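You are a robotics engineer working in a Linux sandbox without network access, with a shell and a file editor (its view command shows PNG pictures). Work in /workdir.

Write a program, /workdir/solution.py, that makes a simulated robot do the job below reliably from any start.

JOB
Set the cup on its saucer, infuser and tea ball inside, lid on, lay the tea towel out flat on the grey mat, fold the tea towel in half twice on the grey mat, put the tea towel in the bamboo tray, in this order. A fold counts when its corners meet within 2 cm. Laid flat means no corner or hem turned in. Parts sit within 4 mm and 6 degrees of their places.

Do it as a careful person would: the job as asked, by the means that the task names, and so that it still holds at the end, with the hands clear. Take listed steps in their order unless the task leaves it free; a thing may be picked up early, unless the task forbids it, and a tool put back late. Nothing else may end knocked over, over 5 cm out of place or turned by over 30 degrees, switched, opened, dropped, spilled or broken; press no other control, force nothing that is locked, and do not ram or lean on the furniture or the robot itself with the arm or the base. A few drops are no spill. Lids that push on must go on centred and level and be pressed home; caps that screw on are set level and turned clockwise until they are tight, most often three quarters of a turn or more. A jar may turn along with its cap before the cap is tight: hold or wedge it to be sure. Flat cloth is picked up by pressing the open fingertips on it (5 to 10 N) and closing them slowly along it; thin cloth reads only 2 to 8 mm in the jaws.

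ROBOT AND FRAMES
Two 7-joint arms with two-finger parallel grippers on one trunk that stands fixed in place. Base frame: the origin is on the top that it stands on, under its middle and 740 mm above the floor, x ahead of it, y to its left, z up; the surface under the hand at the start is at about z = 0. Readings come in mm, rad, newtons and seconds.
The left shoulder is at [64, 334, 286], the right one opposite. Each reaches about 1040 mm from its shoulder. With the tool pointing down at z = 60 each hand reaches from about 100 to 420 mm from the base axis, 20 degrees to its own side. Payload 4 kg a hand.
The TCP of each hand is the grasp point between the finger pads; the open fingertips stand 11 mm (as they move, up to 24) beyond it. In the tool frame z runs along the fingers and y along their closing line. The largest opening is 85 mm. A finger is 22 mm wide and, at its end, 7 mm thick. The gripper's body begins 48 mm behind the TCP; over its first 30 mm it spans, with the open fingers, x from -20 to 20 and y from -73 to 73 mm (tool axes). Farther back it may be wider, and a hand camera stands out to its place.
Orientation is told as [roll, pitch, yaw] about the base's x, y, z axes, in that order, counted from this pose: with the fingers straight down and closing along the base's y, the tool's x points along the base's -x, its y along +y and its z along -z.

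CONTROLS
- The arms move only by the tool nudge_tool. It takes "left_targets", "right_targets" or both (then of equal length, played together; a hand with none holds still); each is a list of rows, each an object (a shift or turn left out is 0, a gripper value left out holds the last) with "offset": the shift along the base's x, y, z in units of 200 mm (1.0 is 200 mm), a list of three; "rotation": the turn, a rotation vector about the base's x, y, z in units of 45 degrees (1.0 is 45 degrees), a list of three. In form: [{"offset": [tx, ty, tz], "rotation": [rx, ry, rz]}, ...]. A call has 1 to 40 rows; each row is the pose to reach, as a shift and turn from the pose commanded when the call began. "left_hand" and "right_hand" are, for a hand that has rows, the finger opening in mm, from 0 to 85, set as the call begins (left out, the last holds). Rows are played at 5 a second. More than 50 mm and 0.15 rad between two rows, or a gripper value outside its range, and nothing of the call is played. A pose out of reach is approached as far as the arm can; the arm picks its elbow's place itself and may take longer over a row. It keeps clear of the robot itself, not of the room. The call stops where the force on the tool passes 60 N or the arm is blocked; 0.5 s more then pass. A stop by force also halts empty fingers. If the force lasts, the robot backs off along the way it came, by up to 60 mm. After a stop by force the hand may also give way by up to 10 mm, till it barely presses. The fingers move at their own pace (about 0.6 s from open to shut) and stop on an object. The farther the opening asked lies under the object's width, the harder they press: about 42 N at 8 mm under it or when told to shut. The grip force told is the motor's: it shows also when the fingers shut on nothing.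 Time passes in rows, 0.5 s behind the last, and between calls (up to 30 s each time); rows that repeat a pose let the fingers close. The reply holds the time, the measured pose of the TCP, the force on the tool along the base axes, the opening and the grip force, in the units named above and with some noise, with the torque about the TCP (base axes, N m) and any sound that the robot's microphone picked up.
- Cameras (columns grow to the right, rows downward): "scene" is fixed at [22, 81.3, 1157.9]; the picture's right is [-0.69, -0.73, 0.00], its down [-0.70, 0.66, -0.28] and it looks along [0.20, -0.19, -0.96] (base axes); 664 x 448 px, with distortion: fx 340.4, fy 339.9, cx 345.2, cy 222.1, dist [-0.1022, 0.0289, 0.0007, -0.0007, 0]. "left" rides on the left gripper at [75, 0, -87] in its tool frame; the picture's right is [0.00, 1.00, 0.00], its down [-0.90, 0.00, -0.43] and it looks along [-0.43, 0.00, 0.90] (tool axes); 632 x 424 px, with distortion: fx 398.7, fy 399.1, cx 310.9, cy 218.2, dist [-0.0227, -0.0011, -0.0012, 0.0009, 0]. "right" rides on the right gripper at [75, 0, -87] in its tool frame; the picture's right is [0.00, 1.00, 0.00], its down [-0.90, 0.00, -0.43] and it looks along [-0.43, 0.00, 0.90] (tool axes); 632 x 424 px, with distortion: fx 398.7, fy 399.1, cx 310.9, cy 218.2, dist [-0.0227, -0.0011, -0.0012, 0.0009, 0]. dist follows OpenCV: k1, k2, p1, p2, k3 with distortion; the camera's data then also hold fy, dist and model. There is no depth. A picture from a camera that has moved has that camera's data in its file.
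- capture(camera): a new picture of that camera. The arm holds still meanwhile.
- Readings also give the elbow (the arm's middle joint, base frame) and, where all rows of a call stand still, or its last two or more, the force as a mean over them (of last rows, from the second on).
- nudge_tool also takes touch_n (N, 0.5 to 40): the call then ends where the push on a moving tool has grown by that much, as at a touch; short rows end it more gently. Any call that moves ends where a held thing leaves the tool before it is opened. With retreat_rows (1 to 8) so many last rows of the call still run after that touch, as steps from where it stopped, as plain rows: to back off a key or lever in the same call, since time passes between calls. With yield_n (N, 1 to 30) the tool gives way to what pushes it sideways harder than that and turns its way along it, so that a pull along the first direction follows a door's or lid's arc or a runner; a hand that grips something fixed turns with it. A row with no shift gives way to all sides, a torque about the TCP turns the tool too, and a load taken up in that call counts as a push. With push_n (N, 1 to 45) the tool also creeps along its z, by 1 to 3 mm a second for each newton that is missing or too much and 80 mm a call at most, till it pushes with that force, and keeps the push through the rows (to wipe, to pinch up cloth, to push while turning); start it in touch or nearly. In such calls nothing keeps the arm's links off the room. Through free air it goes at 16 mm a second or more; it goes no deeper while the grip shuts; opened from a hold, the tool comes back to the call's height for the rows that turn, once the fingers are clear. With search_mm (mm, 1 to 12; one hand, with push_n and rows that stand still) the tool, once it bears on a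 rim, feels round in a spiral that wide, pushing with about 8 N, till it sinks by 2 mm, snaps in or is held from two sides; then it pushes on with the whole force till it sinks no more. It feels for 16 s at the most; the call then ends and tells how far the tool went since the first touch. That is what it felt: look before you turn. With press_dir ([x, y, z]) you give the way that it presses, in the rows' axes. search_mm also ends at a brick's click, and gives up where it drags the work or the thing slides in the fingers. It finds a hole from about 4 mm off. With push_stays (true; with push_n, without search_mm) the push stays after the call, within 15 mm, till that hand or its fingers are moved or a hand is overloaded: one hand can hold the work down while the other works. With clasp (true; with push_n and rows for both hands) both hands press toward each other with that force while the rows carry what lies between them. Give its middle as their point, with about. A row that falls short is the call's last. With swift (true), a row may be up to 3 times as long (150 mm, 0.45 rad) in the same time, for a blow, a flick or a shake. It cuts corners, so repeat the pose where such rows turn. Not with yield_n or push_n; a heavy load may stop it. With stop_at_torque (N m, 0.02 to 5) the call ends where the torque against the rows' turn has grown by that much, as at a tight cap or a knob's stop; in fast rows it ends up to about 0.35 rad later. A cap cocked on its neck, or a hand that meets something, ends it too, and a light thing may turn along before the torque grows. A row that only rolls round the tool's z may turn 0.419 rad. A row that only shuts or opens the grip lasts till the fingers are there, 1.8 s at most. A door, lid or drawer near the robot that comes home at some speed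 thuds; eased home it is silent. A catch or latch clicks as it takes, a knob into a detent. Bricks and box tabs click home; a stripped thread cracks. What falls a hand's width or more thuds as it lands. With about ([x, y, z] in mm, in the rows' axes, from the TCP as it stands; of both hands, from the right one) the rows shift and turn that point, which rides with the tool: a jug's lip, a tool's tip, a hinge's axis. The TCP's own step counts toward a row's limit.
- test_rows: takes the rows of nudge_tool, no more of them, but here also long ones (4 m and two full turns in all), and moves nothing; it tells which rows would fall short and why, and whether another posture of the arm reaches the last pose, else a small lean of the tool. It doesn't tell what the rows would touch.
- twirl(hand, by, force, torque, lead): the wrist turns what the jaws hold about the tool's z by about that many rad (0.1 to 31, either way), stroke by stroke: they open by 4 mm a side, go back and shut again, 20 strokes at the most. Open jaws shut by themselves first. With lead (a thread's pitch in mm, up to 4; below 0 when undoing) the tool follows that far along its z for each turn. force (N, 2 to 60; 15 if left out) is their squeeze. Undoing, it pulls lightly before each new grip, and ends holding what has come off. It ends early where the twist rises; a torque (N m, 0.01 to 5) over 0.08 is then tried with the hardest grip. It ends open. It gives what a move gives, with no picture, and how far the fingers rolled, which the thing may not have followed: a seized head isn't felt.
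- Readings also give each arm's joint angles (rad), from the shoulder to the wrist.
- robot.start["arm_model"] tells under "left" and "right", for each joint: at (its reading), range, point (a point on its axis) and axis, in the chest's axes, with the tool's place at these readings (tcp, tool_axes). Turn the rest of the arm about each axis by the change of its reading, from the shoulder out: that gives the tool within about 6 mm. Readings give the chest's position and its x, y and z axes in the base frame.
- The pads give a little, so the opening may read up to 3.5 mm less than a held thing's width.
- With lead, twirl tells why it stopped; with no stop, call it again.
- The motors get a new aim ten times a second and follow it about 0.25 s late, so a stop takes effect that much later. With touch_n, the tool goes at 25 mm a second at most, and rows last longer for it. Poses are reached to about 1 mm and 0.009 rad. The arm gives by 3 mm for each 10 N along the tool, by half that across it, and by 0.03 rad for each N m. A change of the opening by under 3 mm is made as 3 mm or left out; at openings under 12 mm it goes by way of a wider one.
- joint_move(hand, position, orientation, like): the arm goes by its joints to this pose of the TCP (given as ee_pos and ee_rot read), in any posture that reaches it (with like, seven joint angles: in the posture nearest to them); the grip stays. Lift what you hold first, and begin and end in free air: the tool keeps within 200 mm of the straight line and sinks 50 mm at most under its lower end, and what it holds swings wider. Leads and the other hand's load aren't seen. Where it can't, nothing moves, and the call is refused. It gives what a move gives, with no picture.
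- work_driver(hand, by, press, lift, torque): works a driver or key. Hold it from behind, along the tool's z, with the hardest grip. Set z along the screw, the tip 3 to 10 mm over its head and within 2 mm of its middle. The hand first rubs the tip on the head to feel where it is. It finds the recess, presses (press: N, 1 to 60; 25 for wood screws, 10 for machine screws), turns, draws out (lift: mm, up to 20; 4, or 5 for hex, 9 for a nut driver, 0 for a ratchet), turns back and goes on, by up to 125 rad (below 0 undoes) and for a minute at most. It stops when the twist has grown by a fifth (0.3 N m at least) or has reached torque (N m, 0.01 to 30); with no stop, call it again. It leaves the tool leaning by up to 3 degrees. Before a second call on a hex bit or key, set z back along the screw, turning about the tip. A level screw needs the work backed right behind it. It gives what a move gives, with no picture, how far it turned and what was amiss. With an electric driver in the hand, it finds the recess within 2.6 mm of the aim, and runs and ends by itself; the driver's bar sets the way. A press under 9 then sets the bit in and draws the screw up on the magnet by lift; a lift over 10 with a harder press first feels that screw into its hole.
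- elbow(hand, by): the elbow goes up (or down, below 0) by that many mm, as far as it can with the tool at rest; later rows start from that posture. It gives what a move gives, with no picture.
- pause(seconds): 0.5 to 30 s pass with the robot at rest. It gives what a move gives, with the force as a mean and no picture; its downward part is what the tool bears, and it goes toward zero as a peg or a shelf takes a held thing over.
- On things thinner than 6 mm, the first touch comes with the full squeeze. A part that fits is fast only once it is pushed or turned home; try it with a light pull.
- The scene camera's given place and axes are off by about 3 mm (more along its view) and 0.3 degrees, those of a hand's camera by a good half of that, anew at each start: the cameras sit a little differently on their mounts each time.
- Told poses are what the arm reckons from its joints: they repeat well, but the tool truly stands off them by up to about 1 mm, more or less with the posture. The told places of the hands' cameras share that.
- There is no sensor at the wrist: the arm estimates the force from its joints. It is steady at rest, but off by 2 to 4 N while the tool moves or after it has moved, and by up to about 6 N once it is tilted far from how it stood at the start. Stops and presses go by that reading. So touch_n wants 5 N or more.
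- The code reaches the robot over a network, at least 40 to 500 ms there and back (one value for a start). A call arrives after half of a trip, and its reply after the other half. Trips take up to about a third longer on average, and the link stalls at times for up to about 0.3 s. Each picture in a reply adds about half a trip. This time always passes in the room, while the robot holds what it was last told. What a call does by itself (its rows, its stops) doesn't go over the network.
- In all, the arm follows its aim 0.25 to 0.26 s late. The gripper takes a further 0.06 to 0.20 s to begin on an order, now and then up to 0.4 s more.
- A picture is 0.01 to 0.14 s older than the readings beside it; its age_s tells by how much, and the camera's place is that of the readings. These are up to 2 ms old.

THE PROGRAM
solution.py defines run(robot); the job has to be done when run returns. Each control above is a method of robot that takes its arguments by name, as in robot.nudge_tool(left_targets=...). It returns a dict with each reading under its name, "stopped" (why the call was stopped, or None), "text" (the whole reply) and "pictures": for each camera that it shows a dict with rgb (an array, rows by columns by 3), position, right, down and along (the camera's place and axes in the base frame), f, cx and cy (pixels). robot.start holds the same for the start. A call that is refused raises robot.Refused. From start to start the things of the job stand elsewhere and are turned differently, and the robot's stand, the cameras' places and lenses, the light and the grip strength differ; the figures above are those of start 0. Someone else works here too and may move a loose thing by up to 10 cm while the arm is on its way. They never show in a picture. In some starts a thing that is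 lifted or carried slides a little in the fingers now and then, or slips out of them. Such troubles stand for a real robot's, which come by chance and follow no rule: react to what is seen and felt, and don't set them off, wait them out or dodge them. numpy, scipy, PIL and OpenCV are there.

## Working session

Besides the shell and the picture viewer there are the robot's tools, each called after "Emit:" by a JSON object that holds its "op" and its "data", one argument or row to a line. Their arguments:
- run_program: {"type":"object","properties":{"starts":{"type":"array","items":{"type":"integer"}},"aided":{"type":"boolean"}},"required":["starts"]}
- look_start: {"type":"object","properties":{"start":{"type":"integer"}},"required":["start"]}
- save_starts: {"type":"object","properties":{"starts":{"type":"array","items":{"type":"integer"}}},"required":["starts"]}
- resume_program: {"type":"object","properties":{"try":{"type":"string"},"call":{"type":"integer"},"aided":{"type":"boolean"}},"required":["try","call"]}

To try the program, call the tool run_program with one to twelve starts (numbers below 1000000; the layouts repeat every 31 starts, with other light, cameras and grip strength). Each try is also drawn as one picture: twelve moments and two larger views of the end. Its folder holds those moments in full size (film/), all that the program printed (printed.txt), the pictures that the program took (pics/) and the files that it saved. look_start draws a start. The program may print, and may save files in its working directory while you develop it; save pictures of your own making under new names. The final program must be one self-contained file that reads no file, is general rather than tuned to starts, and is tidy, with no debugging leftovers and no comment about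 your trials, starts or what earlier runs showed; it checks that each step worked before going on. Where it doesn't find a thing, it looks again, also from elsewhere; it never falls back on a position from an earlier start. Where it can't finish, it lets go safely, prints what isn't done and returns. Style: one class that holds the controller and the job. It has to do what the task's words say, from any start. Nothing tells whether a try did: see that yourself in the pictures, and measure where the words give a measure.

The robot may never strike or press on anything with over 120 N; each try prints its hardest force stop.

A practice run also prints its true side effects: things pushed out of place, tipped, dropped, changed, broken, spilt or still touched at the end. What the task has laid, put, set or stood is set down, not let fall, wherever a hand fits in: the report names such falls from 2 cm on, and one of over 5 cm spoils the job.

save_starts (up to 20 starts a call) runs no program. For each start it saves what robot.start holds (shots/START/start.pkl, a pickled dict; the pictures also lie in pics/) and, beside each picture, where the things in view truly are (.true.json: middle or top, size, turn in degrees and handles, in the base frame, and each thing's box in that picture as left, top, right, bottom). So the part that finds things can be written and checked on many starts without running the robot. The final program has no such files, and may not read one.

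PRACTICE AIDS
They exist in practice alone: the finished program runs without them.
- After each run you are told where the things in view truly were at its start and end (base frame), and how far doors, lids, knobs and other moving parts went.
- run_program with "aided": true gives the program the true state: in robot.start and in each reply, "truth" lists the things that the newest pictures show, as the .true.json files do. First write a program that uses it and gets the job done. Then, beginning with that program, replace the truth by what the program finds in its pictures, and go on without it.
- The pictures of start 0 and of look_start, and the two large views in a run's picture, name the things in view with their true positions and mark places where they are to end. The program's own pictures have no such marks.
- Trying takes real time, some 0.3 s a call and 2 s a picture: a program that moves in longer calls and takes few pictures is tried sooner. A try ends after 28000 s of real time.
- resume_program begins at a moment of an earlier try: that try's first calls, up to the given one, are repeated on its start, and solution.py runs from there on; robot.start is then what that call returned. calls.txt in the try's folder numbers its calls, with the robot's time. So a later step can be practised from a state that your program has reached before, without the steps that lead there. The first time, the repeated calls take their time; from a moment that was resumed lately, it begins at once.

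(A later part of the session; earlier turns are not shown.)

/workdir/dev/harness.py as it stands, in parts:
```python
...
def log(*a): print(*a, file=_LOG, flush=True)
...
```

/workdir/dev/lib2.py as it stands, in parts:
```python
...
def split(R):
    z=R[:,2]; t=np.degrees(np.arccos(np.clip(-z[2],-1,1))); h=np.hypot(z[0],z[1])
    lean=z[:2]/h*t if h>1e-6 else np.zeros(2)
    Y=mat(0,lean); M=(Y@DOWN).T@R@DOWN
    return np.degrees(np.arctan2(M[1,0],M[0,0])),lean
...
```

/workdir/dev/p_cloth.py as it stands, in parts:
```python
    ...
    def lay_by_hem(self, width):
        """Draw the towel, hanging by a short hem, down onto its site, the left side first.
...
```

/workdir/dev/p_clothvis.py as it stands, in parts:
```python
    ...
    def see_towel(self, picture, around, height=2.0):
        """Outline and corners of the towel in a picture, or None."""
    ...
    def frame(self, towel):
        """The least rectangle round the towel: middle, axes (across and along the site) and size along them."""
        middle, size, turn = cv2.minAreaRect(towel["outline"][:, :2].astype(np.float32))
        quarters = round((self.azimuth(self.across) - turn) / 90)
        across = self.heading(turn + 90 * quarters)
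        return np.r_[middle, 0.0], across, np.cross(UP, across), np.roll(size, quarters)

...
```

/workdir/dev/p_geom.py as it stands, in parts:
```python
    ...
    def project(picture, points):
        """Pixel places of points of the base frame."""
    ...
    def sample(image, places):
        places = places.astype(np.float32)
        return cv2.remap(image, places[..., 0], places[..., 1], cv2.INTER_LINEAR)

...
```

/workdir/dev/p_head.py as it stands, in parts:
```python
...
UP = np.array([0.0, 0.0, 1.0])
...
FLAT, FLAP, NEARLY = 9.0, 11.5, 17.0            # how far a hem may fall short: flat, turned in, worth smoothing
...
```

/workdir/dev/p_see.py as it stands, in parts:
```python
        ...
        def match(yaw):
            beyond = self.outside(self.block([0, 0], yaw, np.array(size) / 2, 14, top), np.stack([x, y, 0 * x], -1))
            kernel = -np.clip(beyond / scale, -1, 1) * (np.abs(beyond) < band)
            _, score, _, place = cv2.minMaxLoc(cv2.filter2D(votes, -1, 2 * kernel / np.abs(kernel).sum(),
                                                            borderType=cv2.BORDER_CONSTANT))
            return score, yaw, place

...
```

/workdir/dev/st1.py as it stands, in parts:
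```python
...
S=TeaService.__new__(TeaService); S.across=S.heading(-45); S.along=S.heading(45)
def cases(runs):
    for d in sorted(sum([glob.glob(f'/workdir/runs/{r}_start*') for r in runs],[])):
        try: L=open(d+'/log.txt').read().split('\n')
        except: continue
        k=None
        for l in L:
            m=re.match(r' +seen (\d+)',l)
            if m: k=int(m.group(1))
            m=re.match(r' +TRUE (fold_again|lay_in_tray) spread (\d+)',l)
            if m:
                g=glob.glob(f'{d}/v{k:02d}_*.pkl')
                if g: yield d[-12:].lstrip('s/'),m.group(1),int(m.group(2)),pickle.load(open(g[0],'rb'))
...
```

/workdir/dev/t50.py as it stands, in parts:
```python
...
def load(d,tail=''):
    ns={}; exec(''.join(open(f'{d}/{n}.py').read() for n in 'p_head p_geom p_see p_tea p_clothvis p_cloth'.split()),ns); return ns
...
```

Emit:
{"op": "run_program", "data": {
  "starts": [192,197,202,209,211,215,180,183,136,163,175,145],
  "aided": true
}}

```text
start 192: the program ran to its end; ended at 510 s after 216 calls; force stops 0; side effects: none; picture: runs/142_start192/film.png
truly, at the start (base frame, mm): wooden saucer middle [67.0, -125.0, 8.0], turned -6.0 degrees; tall tea cup middle [185.0, 30.0, 39.0], turned 49.0 degrees; tea infuser middle [115.0, 90.0, 29.0], turned 49.0 degrees; tea ball middle [178.0, 162.0, 16.0], turned 49.0 degrees; tea cup lid middle [247.0, 101.0, 19.0], turned 49.0 degrees; tea towel middle [524.0, -655.0, 26.0], its own corners [[540.0, -760.0, 10.0], [533.0, -656.0, 1.0], [520.0, -531.0, 1.0], [518.0, -690.0, 40.0]], 18% lying open; grey mat top [300.0, -223.0, 0.0], turned 135.0 degrees; towel basket top [626.0, -335.0, 4.0], turned 133.0 degrees; bamboo tray middle [626.0, -335.0, 14.0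], turned 133.0 degrees
truly, at the end (base frame, mm): wooden saucer middle [67.0, -125.0, 8.0], turned -6.0 degrees; tall tea cup middle [185.0, 30.0, 39.0], turned 49.0 degrees; tea infuser middle [115.0, 90.0, 29.0], turned 49.0 degrees; tea ball middle [178.0, 162.0, 16.0], turned 49.0 degrees; tea cup lid middle [247.0, 101.0, 19.0], turned 49.0 degrees; tea towel middle [626.0, -326.0, 11.0], its own corners [[627.0, -221.0, 7.0], [598.0, -226.0, 7.0], [610.0, -212.0, 5.0], [563.0, -241.0, 18.0]], 27% lying open; grey mat top [300.0, -223.0, 0.0], turned 135.0 degrees; towel basket top [626.0, -335.0, 4.0], turned 133.0 degrees; bamboo tray middle [626.0, -335.0, 14.0], turned 133.0 degrees; black tray middle [180.0, 93.0, 7.0], turned 139.0 degrees
48 stopped in row 18 (right hand): the held thing left the tool; the comm
The towel lies flat.

start 197: the program ran to its end; ended at 289 s after 109 calls; force stops 0; side effects: none; picture: runs/142_start197/film.png
truly, at the start (base frame, mm): wooden saucer middle [98.0, -115.0, 8.0], turned -167.0 degrees; tall tea cup middle [165.0, 36.0, 39.0], turned 34.0 degrees; tea infuser middle [113.0, 112.0, 29.0], turned 34.0 degrees; tea ball middle [192.0, 166.0, 16.0], turned 34.0 degrees; tea cup lid middle [244.0, 90.0, 19.0], turned 34.0 degrees; tea towel middle [516.0, -648.0, 22.0], its own corners [[622.0, -726.0, 14.0], [526.0, -642.0, 1.0], [460.0, -527.0, 1.0], [509.0, -675.0, 39.0]], 22% lying open; grey mat top [301.0, -223.0, 0.0], turned 135.0 degrees; towel basket top [640.0, -361.0, 4.0], turned 133.0 degrees; bamboo tray middle [640.0, -361.0, 14.0], turned 133.0 degrees
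truly, at the end (base frame, mm): wooden saucer middle [98.0, -115.0, 8.0], turned -167.0 degrees; tall tea cup middle [165.0, 36.0, 39.0], turned 34.0 degrees; tea infuser middle [113.0, 112.0, 29.0], turned 34.0 degrees; tea ball middle [192.0, 166.0, 16.0], turned 34.0 degrees; tea cup lid middle [244.0, 90.0, 19.0], turned 34.0 degrees; tea towel middle [373.0, -177.0, 2.0], its own corners [[393.0, 55.0, 1.0], [602.0, -157.0, 1.0], [360.0, -399.0, 16.0], [150.0, -197.0, 16.0]], 99% lying open; grey mat top [301.0, -223.0, 0.0], turned 135.0 degrees; towel basket top [640.0, -361.0, 4.0], turned 133.0 degrees; bamboo tray middle [640.0, -361.0, 14.0], turned 133.0 degrees
288 the towel does not lie flat

start 202: the program ran to its end; ended at 436 s after 156 calls; force stops 0; side effects: none; picture: runs/142_start202/film.png
truly, at the start (base frame, mm): wooden saucer middle [94.0, -77.0, 8.0], turned 126.0 degrees; tall tea cup middle [214.0, 28.0, 39.0], turned 54.0 degrees; tea infuser middle [140.0, 82.0, 29.0], turned 54.0 degrees; tea ball middle [195.0, 159.0, 16.0], turned 54.0 degrees; tea cup lid middle [270.0, 105.0, 19.0], turned 54.0 degrees; tea towel middle [547.0, -657.0, 18.0], its own corners [[628.0, -746.0, 1.0], [547.0, -670.0, 1.0], [457.0, -551.0, 1.0], [465.0, -715.0, 1.0]], 26% lying open; grey mat top [300.0, -223.0, 0.0], turned 135.0 degrees; towel basket top [621.0, -338.0, 4.0], turned 135.0 degrees; bamboo tray middle [621.0, -338.0, 14.0], turned 135.0 degrees
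truly, at the end (base frame, mm): wooden saucer middle [94.0, -77.0, 8.0], turned 126.0 degrees; tall tea cup middle [214.0, 28.0, 39.0], turned 54.0 degrees; tea infuser middle [140.0, 82.0, 29.0], turned 54.0 degrees; tea ball middle [195.0, 159.0, 16.0], turned 54.0 degrees; tea cup lid middle [270.0, 105.0, 19.0], turned 54.0 degrees; tea towel middle [606.0, -334.0, 8.0], its own corners [[569.0, -229.0, 20.0], [582.0, -233.0, 5.0], [598.0, -222.0, 7.0], [582.0, -225.0, 9.0]], 28% lying open; grey mat top [300.0, -223.0, 0.0], turned 135.0 degrees; towel basket top [621.0, -338.0, 4.0], turned 135.0 degrees; bamboo tray middle [621.0, -338.0, 14.0], turned 135.0 degrees; black tray middle [204.0, 91.0, 7.0], turned 144.0 degrees
The towel lies flat.

start 209: the program ran to its end; ended at 359 s after 158 calls; force stops 0; side effects: none; picture: runs/142_start209/film.png
truly, at the start (base frame, mm): wooden saucer middle [77.0, -133.0, 8.0], turned -15.0 degrees; tall tea cup middle [152.0, 45.0, 39.0], turned 34.0 degrees; tea infuser middle [101.0, 121.0, 29.0], turned 34.0 degrees; tea ball middle [180.0, 174.0, 16.0], turned 34.0 degrees; tea cup lid middle [231.0, 97.0, 19.0], turned 34.0 degrees; tea towel middle [513.0, -621.0, 20.0], its own corners [[549.0, -719.0, 1.0], [487.0, -625.0, 1.0], [460.0, -506.0, 9.0], [512.0, -666.0, 29.0]], 18% lying open; grey mat top [300.0, -223.0, 0.0], turned 135.0 degrees; towel basket top [640.0, -365.0, 4.0], turned 138.0 degrees; bamboo tray middle [640.0, -365.0, 14.0], turned 138.0 degrees
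truly, at the end (base frame, mm): wooden saucer middle [77.0, -133.0, 8.0], turned -15.0 degrees; tall tea cup middle [152.0, 45.0, 39.0], turned 34.0 degrees; tea infuser middle [101.0, 121.0, 29.0], turned 34.0 degrees; tea ball middle [180.0, 174.0, 16.0], turned 34.0 degrees; tea cup lid middle [231.0, 97.0, 19.0], turned 34.0 degrees; tea towel middle [625.0, -370.0, 8.0], its own corners [[594.0, -264.0, 8.0], [597.0, -262.0, 11.0], [597.0, -262.0, 9.0], [599.0, -265.0, 8.0]], 25% lying open; grey mat top [300.0, -223.0, 0.0], turned 135.0 degrees; towel basket top [640.0, -365.0, 4.0], turned 138.0 degrees; bamboo tray middle [640.0, -365.0, 14.0], turned 138.0 degrees; black tray middle [165.0, 107.0, 7.0], turned 124.0 degrees
The towel lies flat.

start 211: the program ran to its end; ended at 398 s after 164 calls; force stops 0; side effects: none; picture: runs/142_start211/film.png
truly, at the start (base frame, mm): wooden saucer middle [92.0, -77.0, 8.0], turned 132.0 degrees; tall tea cup middle [188.0, 22.0, 39.0], turned 40.0 degrees; tea infuser middle [129.0, 93.0, 29.0], turned 40.0 degrees; tea ball middle [202.0, 154.0, 16.0], turned 40.0 degrees; tea cup lid middle [261.0, 83.0, 19.0], turned 40.0 degrees; tea towel middle [484.0, -597.0, 17.0], its own corners [[569.0, -718.0, 1.0], [485.0, -611.0, 1.0], [437.0, -438.0, 1.0], [564.0, -557.0, 1.0]], 27% lying open; grey mat top [300.0, -223.0, 0.0], turned 135.0 degrees; towel basket top [622.0, -334.0, 4.0], turned 136.0 degrees; bamboo tray middle [622.0, -334.0, 14.0], turned 136.0 degrees; black tray middle [194.0, 86.0, 7.0], turned 130.0 degrees
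truly, at the end (base frame, mm): wooden saucer middle [92.0, -77.0, 8.0], turned 132.0 degrees; tall tea cup middle [188.0, 22.0, 39.0], turned 40.0 degrees; tea infuser middle [129.0, 93.0, 29.0], turned 40.0 degrees; tea ball middle [202.0, 154.0, 16.0], turned 40.0 degrees; tea cup lid middle [261.0, 83.0, 19.0], turned 40.0 degrees; tea towel middle [606.0, -335.0, 8.0], its own corners [[580.0, -229.0, 6.0], [581.0, -228.0, 11.0], [584.0, -223.0, 10.0], [587.0, -228.0, 8.0]], 26% lying open; grey mat top [300.0, -223.0, 0.0], turned 135.0 degrees; towel basket top [622.0, -334.0, 4.0], turned 136.0 degrees; bamboo tray middle [622.0, -334.0, 14.0], turned 136.0 degrees; black tray middle [194.0, 86.0, 7.0], turned 130.0 degrees
The towel lies flat.

start 215: the program ran to its end; ended at 315 s after 135 calls; force stops 0; side effects: none; picture: runs/142_start215/film.png
truly, at the start (base frame, mm): wooden saucer middle [117.0, -117.0, 8.0], turned -51.0 degrees; tall tea cup middle [201.0, 35.0, 39.0], turned 56.0 degrees; tea infuser middle [125.0, 86.0, 29.0], turned 56.0 degrees; tea ball middle [179.0, 165.0, 16.0], turned 56.0 degrees; tea cup lid middle [255.0, 113.0, 19.0], turned 56.0 degrees; tea towel middle [550.0, -651.0, 19.0], its own corners [[628.0, -769.0, 1.0], [527.0, -683.0, 4.0], [551.0, -486.0, 4.0], [499.0, -698.0, 1.0]], 26% lying open; grey mat top [301.0, -223.0, 0.0], turned 135.0 degrees; towel basket top [608.0, -330.0, 4.0], turned 135.0 degrees; bamboo tray middle [608.0, -330.0, 14.0], turned 135.0 degrees
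truly, at the end (base frame, mm): wooden saucer middle [117.0, -111.0, 8.0], turned -44.0 degrees; tall tea cup middle [201.0, 35.0, 39.0], turned 56.0 degrees; tea infuser middle [125.0, 86.0, 29.0], turned 56.0 degrees; tea ball middle [179.0, 165.0, 16.0], turned 56.0 degrees; tea cup lid middle [255.0, 113.0, 19.0], turned 56.0 degrees; tea towel middle [352.0, -181.0, 2.0], its own corners [[159.0, -169.0, 6.0], [352.0, -370.0, 4.0], [579.0, -156.0, 1.0], [371.0, 43.0, 1.0]], 92% lying open; grey mat top [301.0, -223.0, 0.0], turned 135.0 degrees; towel basket top [608.0, -330.0, 4.0], turned 135.0 degrees; bamboo tray middle [608.0, -330.0, 14.0], turned 135.0 degrees
237 the towel is not in the fingers
315 the towel does not lie flat

start 180: the program ran to its end; ended at 415 s after 171 calls; force stops 0; side effects: none; picture: runs/142_start180/film.png
truly, at the start (base frame, mm): wooden saucer middle [92.0, -77.0, 8.0], turned 132.0 degrees; tall tea cup middle [188.0, 22.0, 39.0], turned 40.0 degrees; tea infuser middle [129.0, 93.0, 29.0], turned 40.0 degrees; tea ball middle [202.0, 154.0, 16.0], turned 40.0 degrees; tea cup lid middle [261.0, 83.0, 19.0], turned 40.0 degrees; tea towel middle [484.0, -597.0, 17.0], its own corners [[569.0, -718.0, 1.0], [485.0, -611.0, 1.0], [437.0, -438.0, 1.0], [564.0, -557.0, 1.0]], 27% lying open; grey mat top [300.0, -223.0, 0.0], turned 135.0 degrees; towel basket top [622.0, -334.0, 4.0], turned 136.0 degrees; bamboo tray middle [622.0, -334.0, 14.0], turned 136.0 degrees
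truly, at the end (base frame, mm): wooden saucer middle [92.0, -77.0, 8.0], turned 132.0 degrees; tall tea cup middle [188.0, 22.0, 39.0], turned 40.0 degrees; tea infuser middle [129.0, 93.0, 29.0], turned 40.0 degrees; tea ball middle [202.0, 154.0, 16.0], turned 40.0 degrees; tea cup lid middle [261.0, 83.0, 19.0], turned 40.0 degrees; tea towel middle [609.0, -335.0, 8.0], its own corners [[582.0, -228.0, 6.0], [584.0, -229.0, 10.0], [586.0, -224.0, 8.0], [589.0, -228.0, 7.0]], 26% lying open; grey mat top [300.0, -223.0, 0.0], turned 135.0 degrees; towel basket top [622.0, -334.0, 4.0], turned 136.0 degrees; bamboo tray middle [622.0, -334.0, 14.0], turned 136.0 degrees; black tray middle [194.0, 86.0, 7.0], turned 130.0 degrees
The towel lies flat.

start 183: the program ran to its end; ended at 496 s after 200 calls; force stops 0; side effects: none; picture: runs/142_start183/film.png
truly, at the start (base frame, mm): wooden saucer middle [90.0, -145.0, 8.0], turned -174.0 degrees; tall tea cup middle [188.0, 46.0, 39.0], turned 54.0 degrees; tea infuser middle [113.0, 101.0, 29.0], turned 54.0 degrees; tea ball middle [170.0, 177.0, 16.0], turned 54.0 degrees; tea cup lid middle [244.0, 123.0, 19.0], turned 54.0 degrees; tea towel middle [543.0, -613.0, 17.0], its own corners [[595.0, -744.0, 3.0], [531.0, -641.0, 1.0], [484.0, -478.0, 1.0], [607.0, -604.0, 1.0]], 25% lying open; grey mat top [301.0, -223.0, 0.0], turned 135.0 degrees; towel basket top [615.0, -346.0, 4.0], turned 135.0 degrees; bamboo tray middle [615.0, -346.0, 14.0], turned 135.0 degrees; black tray middle [178.0, 109.0, 7.0], turned 144.0 degrees
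truly, at the end (base frame, mm): wooden saucer middle [90.0, -145.0, 8.0], turned -174.0 degrees; tall tea cup middle [188.0, 46.0, 39.0], turned 54.0 degrees; tea infuser middle [113.0, 101.0, 29.0], turned 54.0 degrees; tea ball middle [170.0, 177.0, 16.0], turned 54.0 degrees; tea cup lid middle [244.0, 123.0, 19.0], turned 54.0 degrees; tea towel middle [603.0, -341.0, 9.0], its own corners [[594.0, -224.0, 5.0], [577.0, -273.0, 17.0], [559.0, -266.0, 5.0], [595.0, -224.0, 15.0]], 28% lying open; grey mat top [301.0, -223.0, 0.0], turned 135.0 degrees; towel basket top [615.0, -346.0, 4.0], turned 135.0 degrees; bamboo tray middle [615.0, -346.0, 14.0], turned 135.0 degrees; black tray middle [178.0, 109.0, 7.0], turned 144.0 degrees
87 no second corner is in reach
The towel lies flat.

start 136: the program ran to its end; ended at 300 s after 133 calls; force stops 0; side effects: none; picture: runs/142_start136/film.png
truly, at the start (base frame, mm): wooden saucer middle [120.0, -109.0, 8.0], turned 180.0 degrees; tall tea cup middle [193.0, 30.0, 39.0], turned 42.0 degrees; tea infuser middle [131.0, 99.0, 29.0], turned 42.0 degrees; tea ball middle [202.0, 162.0, 16.0], turned 42.0 degrees; tea cup lid middle [263.0, 94.0, 19.0], turned 42.0 degrees; tea towel middle [512.0, -603.0, 18.0], its own corners [[577.0, -720.0, 1.0], [515.0, -625.0, 1.0], [523.0, -476.0, 1.0], [602.0, -557.0, 3.0]], 25% lying open; grey mat top [301.0, -223.0, 0.0], turned 135.0 degrees; towel basket top [615.0, -346.0, 4.0], turned 135.0 degrees; bamboo tray middle [615.0, -346.0, 14.0], turned 135.0 degrees
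truly, at the end (base frame, mm): wooden saucer middle [120.0, -109.0, 8.0], turned 180.0 degrees; tall tea cup middle [193.0, 30.0, 39.0], turned 42.0 degrees; tea infuser middle [131.0, 99.0, 29.0], turned 42.0 degrees; tea ball middle [202.0, 162.0, 16.0], turned 42.0 degrees; tea cup lid middle [263.0, 94.0, 19.0], turned 42.0 degrees; tea towel middle [365.0, -177.0, 2.0], its own corners [[596.0, -166.0, 1.0], [393.0, 48.0, 11.0], [137.0, -193.0, 1.0], [345.0, -397.0, 18.0]], 98% lying open; grey mat top [301.0, -223.0, 0.0], turned 135.0 degrees; towel basket top [615.0, -346.0, 4.0], turned 135.0 degrees; bamboo tray middle [615.0, -346.0, 14.0], turned 135.0 degrees
300 the towel does not lie flat

start 163: the program ran to its end; ended at 333 s after 136 calls; force stops 0; side effects: none; picture: runs/142_start163/film.png
truly, at the start (base frame, mm): wooden saucer middle [105.0, -124.0, 8.0], turned 140.0 degrees; tall tea cup middle [158.0, 24.0, 39.0], turned 37.0 degrees; tea infuser middle [103.0, 97.0, 29.0], turned 37.0 degrees; tea ball middle [179.0, 154.0, 16.0], turned 37.0 degrees; tea cup lid middle [234.0, 81.0, 19.0], turned 37.0 degrees; tea towel middle [524.0, -594.0, 19.0], its own corners [[599.0, -714.0, 1.0], [497.0, -608.0, 1.0], [477.0, -455.0, 2.0], [502.0, -648.0, 23.0]], 21% lying open; grey mat top [301.0, -223.0, 0.0], turned 135.0 degrees; towel basket top [629.0, -343.0, 4.0], turned 136.0 degrees; black tray middle [167.0, 87.0, 7.0], turned 127.0 degrees; bamboo tray middle [629.0, -343.0, 14.0], turned 136.0 degrees
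truly, at the end (base frame, mm): wooden saucer middle [105.0, -124.0, 8.0], turned 140.0 degrees; tall tea cup middle [158.0, 24.0, 39.0], turned 37.0 degrees; tea infuser middle [103.0, 97.0, 29.0], turned 37.0 degrees; tea ball middle [179.0, 154.0, 16.0], turned 37.0 degrees; tea cup lid middle [234.0, 81.0, 19.0], turned 37.0 degrees; tea towel middle [340.0, -174.0, 4.0], its own corners [[345.0, 36.0, 1.0], [562.0, -118.0, 2.0], [341.0, -393.0, 14.0], [152.0, -250.0, 7.0]], 88% lying open; grey mat top [301.0, -223.0, 0.0], turned 135.0 degrees; towel basket top [629.0, -343.0, 4.0], turned 136.0 degrees; bamboo tray middle [629.0, -343.0, 14.0], turned 136.0 degrees
332 the towel does not lie flat

start 175: the program ran to its end; ended at 368 s after 159 calls; force stops 0; side effects: none; picture: runs/142_start175/film.png
truly, at the start (base frame, mm): wooden saucer middle [80.0, -138.0, 8.0], turned -50.0 degrees; tall tea cup middle [204.0, 24.0, 39.0], turned 52.0 degrees; tea infuser middle [132.0, 81.0, 29.0], turned 52.0 degrees; tea ball middle [191.0, 156.0, 16.0], turned 52.0 degrees; tea cup lid middle [263.0, 99.0, 19.0], turned 52.0 degrees; tea towel middle [474.0, -576.0, 24.0], its own corners [[553.0, -658.0, 1.0], [464.0, -589.0, 1.0], [400.0, -447.0, 1.0], [462.0, -621.0, 50.0]], 19% lying open; grey mat top [300.0, -223.0, 0.0], turned 135.0 degrees; towel basket top [619.0, -336.0, 4.0], turned 131.0 degrees; bamboo tray middle [619.0, -336.0, 14.0], turned 131.0 degrees
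truly, at the end (base frame, mm): wooden saucer middle [80.0, -138.0, 8.0], turned -50.0 degrees; tall tea cup middle [204.0, 24.0, 39.0], turned 52.0 degrees; tea infuser middle [132.0, 81.0, 29.0], turned 52.0 degrees; tea ball middle [191.0, 156.0, 16.0], turned 52.0 degrees; tea cup lid middle [263.0, 99.0, 19.0], turned 52.0 degrees; tea towel middle [602.0, -334.0, 9.0], its own corners [[580.0, -230.0, 6.0], [585.0, -224.0, 9.0], [588.0, -221.0, 7.0], [586.0, -228.0, 7.0]], 25% lying open; grey mat top [300.0, -223.0, 0.0], turned 135.0 degrees; towel basket top [619.0, -336.0, 4.0], turned 131.0 degrees; bamboo tray middle [619.0, -336.0, 14.0], turned 131.0 degrees; black tray middle [197.0, 88.0, 7.0], turned 142.0 degrees
The towel lies flat.

start 145: the program ran to its end; ended at 420 s after 165 calls; force stops 0; side effects: none; picture: runs/142_start145/film.png
truly, at the start (base frame, mm): wooden saucer middle [111.0, -116.0, 8.0], turned -131.0 degrees; tall tea cup middle [162.0, 50.0, 39.0], turned 44.0 degrees; tea infuser middle [98.0, 116.0, 29.0], turned 44.0 degrees; tea ball middle [166.0, 182.0, 16.0], turned 44.0 degrees; tea cup lid middle [231.0, 116.0, 19.0], turned 44.0 degrees; tea towel middle [493.0, -587.0, 18.0], its own corners [[548.0, -686.0, 1.0], [511.0, -594.0, 1.0], [427.0, -446.0, 1.0], [567.0, -536.0, 1.0]], 24% lying open; grey mat top [301.0, -223.0, 0.0], turned 135.0 degrees; towel basket top [649.0, -377.0, 4.0], turned 133.0 degrees; black tray middle [163.0, 114.0, 7.0], turned 134.0 degrees; bamboo tray middle [649.0, -377.0, 14.0], turned 133.0 degrees
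truly, at the end (base frame, mm): wooden saucer middle [111.0, -116.0, 8.0], turned -131.0 degrees; tall tea cup middle [162.0, 50.0, 39.0], turned 44.0 degrees; tea infuser middle [98.0, 116.0, 29.0], turned 44.0 degrees; tea ball middle [166.0, 182.0, 16.0], turned 44.0 degrees; tea cup lid middle [231.0, 116.0, 19.0], turned 44.0 degrees; tea towel middle [635.0, -375.0, 8.0], its own corners [[602.0, -270.0, 6.0], [618.0, -265.0, 8.0], [619.0, -264.0, 5.0], [630.0, -270.0, 10.0]], 27% lying open; grey mat top [301.0, -223.0, 0.0], turned 135.0 degrees; towel basket top [649.0, -377.0, 4.0], turned 133.0 degrees; bamboo tray middle [649.0, -377.0, 14.0], turned 133.0 degrees; black tray middle [163.0, 114.0, 7.0], turned 134.0 degrees
The towel lies flat.
```

```bash
cd /workdir/runs; cat > ../dev/s2.sh <<'EOF'
for d in /workdir/runs/$1_*; do echo "== ${d##*/} $(grep -h '^real' $d/log.txt) $(grep -h '^DONE' $d/log.txt)"; grep -hE "near\?|FLAT\?|>> (take_open_hem|drag_by|lay_by_hem|lay_for|best_hem)|TRUE|CLAMP|EST|SLIP|!! |<< pull" $d/log.txt | sed -E 's/ +near\? (True|False).*shear ([-0-9.]+).*/near\1 \2/; s/ +FLAT\? (True|False).*shear ([-0-9.]+).*/FLAT\1 \2/; s/True/+/; s/False/-/; s/>> take_open_hem/hem/; s/>> drag_by_corner/drag/; s/>> best_hem_hold/b/; s/>> lay_by_hem.*/lay/; s/>> lay_for.*/next/; s/<< pull_taut ([0-9]+).*/\1/; s/ +TRUE ([a-z_]+) spread ([0-9]+).*/[\1 \2]/; s/ +CLAMP .* w ([0-9.]+) off (.*)/clamp w\1 \2/; s/ +EST/est/; s/ +SLIP/slip/; s/!! trouble (.{0,25}).*/!\1/' | tr '\n' ';' | cut -c1-1100; echo; done
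EOF
bash ../dev/s2.sh 142; for d in 142_*; do echo $d; grep -E "TRUE|LINE" $d/log.txt | cut -c1-130; done | grep -v "^$" | head -120
```

```text
== 142_start136 real 1424 DONE 299.6
b;drag;444;next;313;next;225;lay;b;224;lay;b;238;lay;near- 0.7;hem 1;236;lay;near+ 1.3;hem 1;280;lay;near- -0.3;hem 1;278;lay;!the towel does not lie fl;

== 142_start145 real 1722 DONE 419.7
b;drag;435;next;256;lay;near- 2.1;hem 1;271;lay;near+ -0.9;FLAT+ -1.2;[fold_once 6];slip 4.0;[push_to_edge 13];clamp w11.6 [12.5  7.9];[seen 17];[seen 17];est 15.3;[push_to_edge 18];clamp w4.0 [ -98.7 -103.7];[seen 29];[seen 28];est 20.5;

== 142_start163 real 1710 DONE 332.2
b;drag;260;lay;b;drag;464;next;332;next;257;lay;b;294;lay;drag;392;next;331;next;229;lay;!the towel does not lie fl;

== 142_start175 real 1457 DONE 367.4
b;drag;419;next;286;lay;b;267;lay;near+ -0.8;FLAT+ -0.7;[fold_once 4];slip 1.8;[push_to_edge 11];clamp w2.5 [9.3 5.4];[seen 13];[seen 12];est 8.5;[push_to_edge 16];clamp w4.0 [ -96.2 -100.4];[seen 11];[seen 12];est 5.3;

== 142_start180 real 1726 DONE 414.8
b;drag;465;next;260;lay;near+ 1.9;hem 1;272;lay;near+ -1.0;FLAT+ -1.3;[fold_once 7];slip 3.6;[push_to_edge 14];clamp w2.4 [13.1  7.8];[seen 10];[seen 9];est 13.3;[push_to_edge 11];clamp w4.1 [ -97.8 -102.8];[seen 8];[seen 7];est 7.5;

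== 142_start183 real 2093 DONE 496.0
b;drag;320;next;!no second corner is in re;b;drag;459;next;332;next;255;lay;b;258;lay;near+ -0.2;FLAT+ -0.7;[fold_once 36];slip 4.2;[push_to_edge 41];clamp w2.9 [4.6 0. ];[seen 36];[seen 44];est 31.1;[push_to_edge 45];clamp w4.3 [-105.6  -96.7];[seen 56];[seen 56];est 31.1;

== 142_start192 real 2050 DONE 510.0
b;drag;!stopped in row 18 (right ;b;drag;461;next;317;next;224;lay;b;233;lay;near- -0.8;hem 1;280;lay;near+ 0.4;hem 1;269;lay;near+ -0.3;FLAT+ -0.2;[fold_once 40];slip -10.1;[push_to_edge 36];clamp w2.3 [ 13.5 -13.4];[seen 54];[seen 54];est 53.5;[push_to_edge 53];clamp w2.9 [-104.  -105.1];[seen 68];[seen 68];est 14.7;

== 142_start197 real 1344 DONE 287.7
b;drag;458;next;321;next;220;lay;hem 1;250;lay;near+ 0.6;hem 1;276;lay;near+ 0.2;hem 1;273;lay;!the towel does not lie fl;

== 142_start202 real 1768 DONE 435.0
b;drag;448;next;258;lay;near+ 1.6;hem 1;274;lay;near+ -0.8;FLAT+ -0.8;[fold_once 8];slip 0.1;[push_to_edge 12];clamp w2.4 [10.9 15.1];[seen 23];[seen 22];est 25.5;[push_to_edge 22];clamp w4.0 [-100.3 -109.5];[seen 33];[seen 33];est 33.3;

== 142_start209 real 1443 DONE 358.5
b;drag;451;next;264;lay;near- 0.8;hem 1;277;lay;near+ -1.0;FLAT+ -0.9;[fold_once 6];slip 2.8;[push_to_edge 18];clamp w2.3 [12.5  7.9];[seen 18];[seen 9];est 11.4;[push_to_edge 9];clamp w4.0 [-95.5 -98. ];[seen 5];[seen 5];est 4.1;

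== 142_start211 real 1774 DONE 397.5
b;drag;467;next;257;lay;near+ 1.0;hem 1;271;lay;near+ -0.7;FLAT+ -1.1;[fold_once 6];slip 3.2;[push_to_edge 14];clamp w2.4 [12.2  7.6];[seen 9];[seen 10];est 11.1;[push_to_edge 12];clamp w4.1 [ -98.1 -103.1];[seen 8];[seen 8];est 4.4;

== 142_start215 real 1389 DONE 314.9
b;drag;461;next;315;next;241;lay;b;290;lay;b;260;lay;near+ 0.9;hem 1;!the towel is not in the f;near+ 0.2;hem 1;272;lay;!the towel does not lie fl;

142_start136
142_start145
   TRUE fold_once spread 6 [[-4, -6], [1, 1], [0, 1]] 0.51 10.0
   LINE [404.9 107.5   0. ] [399.6 283.7   0. ]
   TRUE push_to_edge spread 13 [[-3, -6], [8, 4], [9, 2]] 0.51 10.0
   LINE [386.4 186.6   0. ] [382.5 356.6   0. ]
   LINE [385.3 187.8   0. ] [381.5 357.1   0. ]
   LINE [386.  185.3   0. ] [382.  354.9   0. ]
   TRUE seen spread 17 [[-4, 9, -3, -2], [4, -5, 0, 0], [2, 7, 3, 6]] 0.26 30.0
   TRUE seen spread 17 [[-4, 10, -3, -2], [4, -4, 0, 0], [2, 7, 3, 5]] 0.26 28.0
   TRUE push_to_edge spread 18 [[-5, 4, 0, 0], [-4, 9, -3, -1], [-3, 5, -2, 1]] 0.26 21.0
   TRUE seen spread 29 [[-10, 11, -1, 0], [13, -7, -4, -2], [5, 10, 5, 8]] 0.27 23.0
   TRUE seen spread 28 [[-10, 11, -1, -1], [12, -6, -4, -2], [6, 10, 5, 8]] 0.27 23.0
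142_start163
142_start175
   TRUE fold_once spread 4 [[-3, -4], [0, 2], [1, 0]] 0.51 11.0
   LINE [372.4 113.5   0. ] [371.6 289.2   0. ]
   TRUE push_to_edge spread 11 [[-4, -4], [6, 2], [8, 1]] 0.5 11.0
   LINE [372.5 186.5   0. ] [370.9 357.7   0. ]
   LINE [371.1 185.5   0. ] [368.9 355.3   0. ]
   LINE [374.1 185.4   0. ] [372.8 355.    0. ]
   TRUE seen spread 13 [[-2, 2, -1, 1], [8, -2, -2, -4], [1, 2, 3, 5]] 0.26 27.0
   TRUE seen spread 12 [[-2, 3, -2, 1], [8, -2, -2, -4], [1, 2, 3, 4]] 0.25 26.0
   TRUE push_to_edge spread 16 [[-9, 1, 3, 5], [-2, 2, -1, 0], [-5, 1, 2, 3]] 0.25 23.0
   TRUE seen spread 11 [[0, 3, -2, -1], [6, 1, -5, -2], [6, 7, 7, 9]] 0.25 26.0
   TRUE seen spread 12 [[0, 2, -1, -1], [6, 1, -6, -1], [6, 7, 7, 9]] 0.25 26.0
142_start180
   TRUE fold_once spread 7 [[-4, -7], [1, 1], [0, 1]] 0.51 11.0
   LINE [368.5 110.9   0. ] [365.  287.7   0. ]
   TRUE push_to_edge spread 14 [[-4, -6], [10, 4], [9, 1]] 0.5 11.0
   LINE [367.8 187.5   0. ] [365.1 358.2   0. ]
   LINE [367.1 186.4   0. ] [364.  355.7   0. ]
   LINE [369.  186.9   0. ] [366.4 356.3   0. ]
   TRUE seen spread 10 [[-3, 3, -1, 0], [6, -1, -4, -1], [2, 3, 4, 6]] 0.26 22.0
   TRUE seen spread 9 [[-3, 3, -1, 1], [5, 0, -4, -2], [2, 3, 4, 6]] 0.26 22.0
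   TRUE push_to_edge spread 11 [[-5, 1, 4, -1], [-2, 3, -1, 1], [-7, -1, -1, 2]] 0.27 23.0
   TRUE seen spread 8 [[-2, 4, -2, 0], [3, -2, -3, 2], [6, 7, 8, 10]] 0.26 29.0
   TRUE seen spread 7 [[-2, 3, -1, 0], [3, -2, -3, 2], [6, 7, 8, 10]] 0.26 28.0
142_start183
   TRUE fold_once spread 36 [[-9, -2], [19, -1], [29, 14]] 0.5 30.0
   LINE [386.9 112.5   0. ] [383.3 287.7   0. ]
   TRUE push_to_edge spread 41 [[-2, -4], [25, 4], [32, 18]] 0.5 33.0
   LINE [382.  188.1   0. ] [378.5 359.    0. ]
   LINE [382.4 185.1   0. ] [378.7 355.8   0. ]
   LINE [384.8 188.7   0. ] [381.1 359.1   0. ]
   TRUE seen spread 36 [[-13, 13, -5, 4], [2, 11, -9, -4], [1, 8, 11, 32]] 0.26 32.0
   TRUE seen spread 44 [[0, 20, -10, -10], [6, 17, -8, -15], [1, 8, 1, 11]] 0.29 21.0
   TRUE push_to_edge spread 45 [[-6, -17, 7, 16], [0, 20, -9, -11], [-1, 7, -11, 11]] 0.29 21.0
   TRUE seen spread 56 [[-4, 14, -6, -5], [29, 22, -25, -26], [5, 17, 5, 15]] 0.28 25.0
   TRUE seen spread 56 [[-4, 14, -6, -5], [29, 22, -25, -26], [5, 17, 5, 15]] 0.28 25.0
142_start192
   TRUE fold_once spread 40 [[-25, -25], [-31, 1], [-2, 2]] 0.53 23.0
   LINE [359.1 126.7   0. ] [374.4 302.    0. ]
   TRUE push_to_edge spread 36 [[-25, -26], [-23, 1], [13, 2]] 0.51 22.0
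   LINE [370.9 185.4   0. ] [354.2 353.2   0. ]
   LINE [372.1 184.3   0. ] [355.6 350.6   0. ]
   LINE [371.5 186.9   0. ] [355.7 353.3   0. ]
   TRUE seen spread 54 [[0, -13, 6, 7], [5, 24, -25, -5], [1, 15, 1, 4]] 0.28 26.0
   TRUE seen spread 54 [[1, -13, 6, 7], [6, 24, -25, -4], [1, 15, 1, 4]] 0.28 26.0
   TRUE push_to_edge spread 53 [[-5, -22, 23, 4], [1, -15, 8, 7], [-1, 12, -2, 1]] 0.28 27.0
   TRUE seen spread 68 [[19, -19, 0, -1], [-20, 35, -17, 2], [7, 18, 5, 7]] 0.27 31.0
   TRUE seen spread 68 [[19, -19, 0, -1], [-20, 35, -17, 2], [7, 18, 5, 7]] 0.27 31.0
142_start197
142_start202
   TRUE fold_once spread 8 [[6, 1], [1, 4], [1, 7]] 0.5 11.0
   LINE [374.  115.1   0. ] [374.5 292.4   0. ]
   TRUE push_to_edge spread 12 [[6, 1], [6, 8], [8, 5]] 0.52 11.0
   LINE [376.2 184.1   0. ] [377.2 356.1   0. ]
   LINE [378.5 182.2   0. ] [379.5 353.8   0. ]
   LINE [377.3 186.3   0. ] [378.2 357.9   0. ]
   TRUE seen spread 23 [[2, 8, -3, -7], [5, -12, 3, 4], [1, 3, 4, 10]] 0.27 31.0
   TRUE seen spread 22 [[1, 8, -2, -7], [5, -12, 4, 4], [1, 3, 2, 7]] 0.27 31.0
   TRUE push_to_edge spread 22 [[-6, 12, -3, -3], [2, 9, -3, -7], [-3, 3, 1, 6]] 0.27 21.0
   TRUE seen spread 33 [[3, 9, -2, -10], [5, -14, -1, 10], [5, 7, 9, 20]] 0.28 23.0
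   TRUE seen spread 33 [[3, 9, -2, -10], [5, -14, -1, 10], [5, 7, 9, 20]] 0.28 23.0
142_start209
   TRUE fold_once spread 6 [[-5, -3], [1, 3], [3, 1]] 0.52 10.0
   LINE [395.  113.1   0. ] [393.2 289.3   0. ]
   TRUE push_to_edge spread 18 [[-5, -3], [11, 6], [14, 2]] 0.51 9.0
   LINE [383.5 185.6   0. ] [381.1 354.2   0. ]
   LINE [382.3 189.    0. ] [379.6 356.5   0. ]
   LINE [380.1 183.9   0. ] [377.4 351.6   0. ]
   TRUE seen spread 18 [[-5, 10, -2, -2], [4, 1, -3, -3], [5, 15, 15, 17]] 0.26 23.0
   TRUE seen spread 9 [[-1, 2, -1, 0], [5, 0, -2, -4], [4, 5, 6, 8]] 0.26 23.0
   TRUE push_to_edge spread 9 [[-5, 0, 2, 3], [-1, 2, 0, 0], [1, 2, 2, 5]] 0.25 23.0
   TRUE seen spread 5 [[-2, 3, -1, -1], [2, 0, -1, -1], [8, 9, 9, 12]] 0.25 24.0
   TRUE seen spread 5 [[-2, 3, -1, -1], [2, 0, -1, -1], [8, 8, 9, 11]] 0.25 24.0
142_start211
   TRUE fold_once spread 6 [[-3, -5], [1, 4], [0, -1]] 0.5 11.0
   LINE [369.6 115.2   0. ] [367.1 291.6   0. ]
   TRUE push_to_edge spread 14 [[-4, -6], [9, 0], [10, -2]] 0.5 10.0
   LINE [364.5 187.8   0. ] [363.1 356.5   0. ]
   LINE [365.5 185.9   0. ] [363.8 353.4   0. ]
   LINE [366.5 189.    0. ] [365.3 356.5   0. ]
   TRUE seen spread 9 [[1, 4, -2, -2], [5, -1, -3, -1], [2, 4, 6, 8]] 0.26 28.0
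   TRUE seen spread 10 [[0, 5, -2, -3], [6, -1, -3, -2], [2, 3, 5, 7]] 0.26 27.0
   TRUE push_to_edge spread 12 [[-6, 1, 3, 2], [1, 5, -3, -3], [-4, 2, 3, 5]] 0.26 22.0
   TRUE seen spread 8 [[-1, 3, -1, -1], [3, -2, -3, 2], [6, 8, 11, 12]] 0.26 25.0
   TRUE seen spread 8 [[-1, 4, -2, -1], [3, -2, -4, 2], [6, 8, 10, 11]] 0.26 24.0
142_start215
```

```bash
cd /workdir/dev; cat > st5.py <<'EOF'
from st1 import *
rows=[]
for d in sorted(glob.glob('/workdir/runs/142_start*')):
    L=open(d+'/log.txt').read().split('\n'); ims=[]
    for l in L:
        m=re.match(r' +seen (\d+)',l)
        if m: k=int(m.group(1))
        m=re.match(r' +TRUE (\w+) spread (\d+)',l)
        if m and m.group(1)!='fold_once':
            p=pickle.load(open(glob.glob(f'{d}/v{k:02d}_*.pkl')[0],'rb')); t=S.see_towel(p['picture'],p['around'],10); mid,ac,al,sz=S.frame(t); sc=1.35 if sz[0]>250 else .95
            x,y=np.meshgrid(np.arange(-125,125)*sc,-np.arange(-100,100)*sc)
            im=S.sample(p['picture']['rgb'],S.project(p['picture'],mid+x[...,None]*ac+y[...,None]*al+10*UP))[:,:,::-1].copy()
            im=np.clip(im*(200/np.percentile(im,95)),0,255).astype(np.uint8)
            for c in p['cs']: cv2.circle(im,(int((c-mid)@ac/sc+125),int(100-(c-mid)@al/sc)),2,(0,0,255) if c[2]<p['cs'][:,2].max() else (0,255,0),-1)
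            cv2.putText(im,f'{d[-3:]} {m.group(2)}',(4,192),0,.45,(0,255,255),1); ims.append(im)
    if ims: rows.append(np.hstack((ims+[ims[0]*0]*6)[:6]))
cv2.imwrite('o.png',np.vstack(rows))
EOF
python3 st5.py
```

```text
(no output)
```

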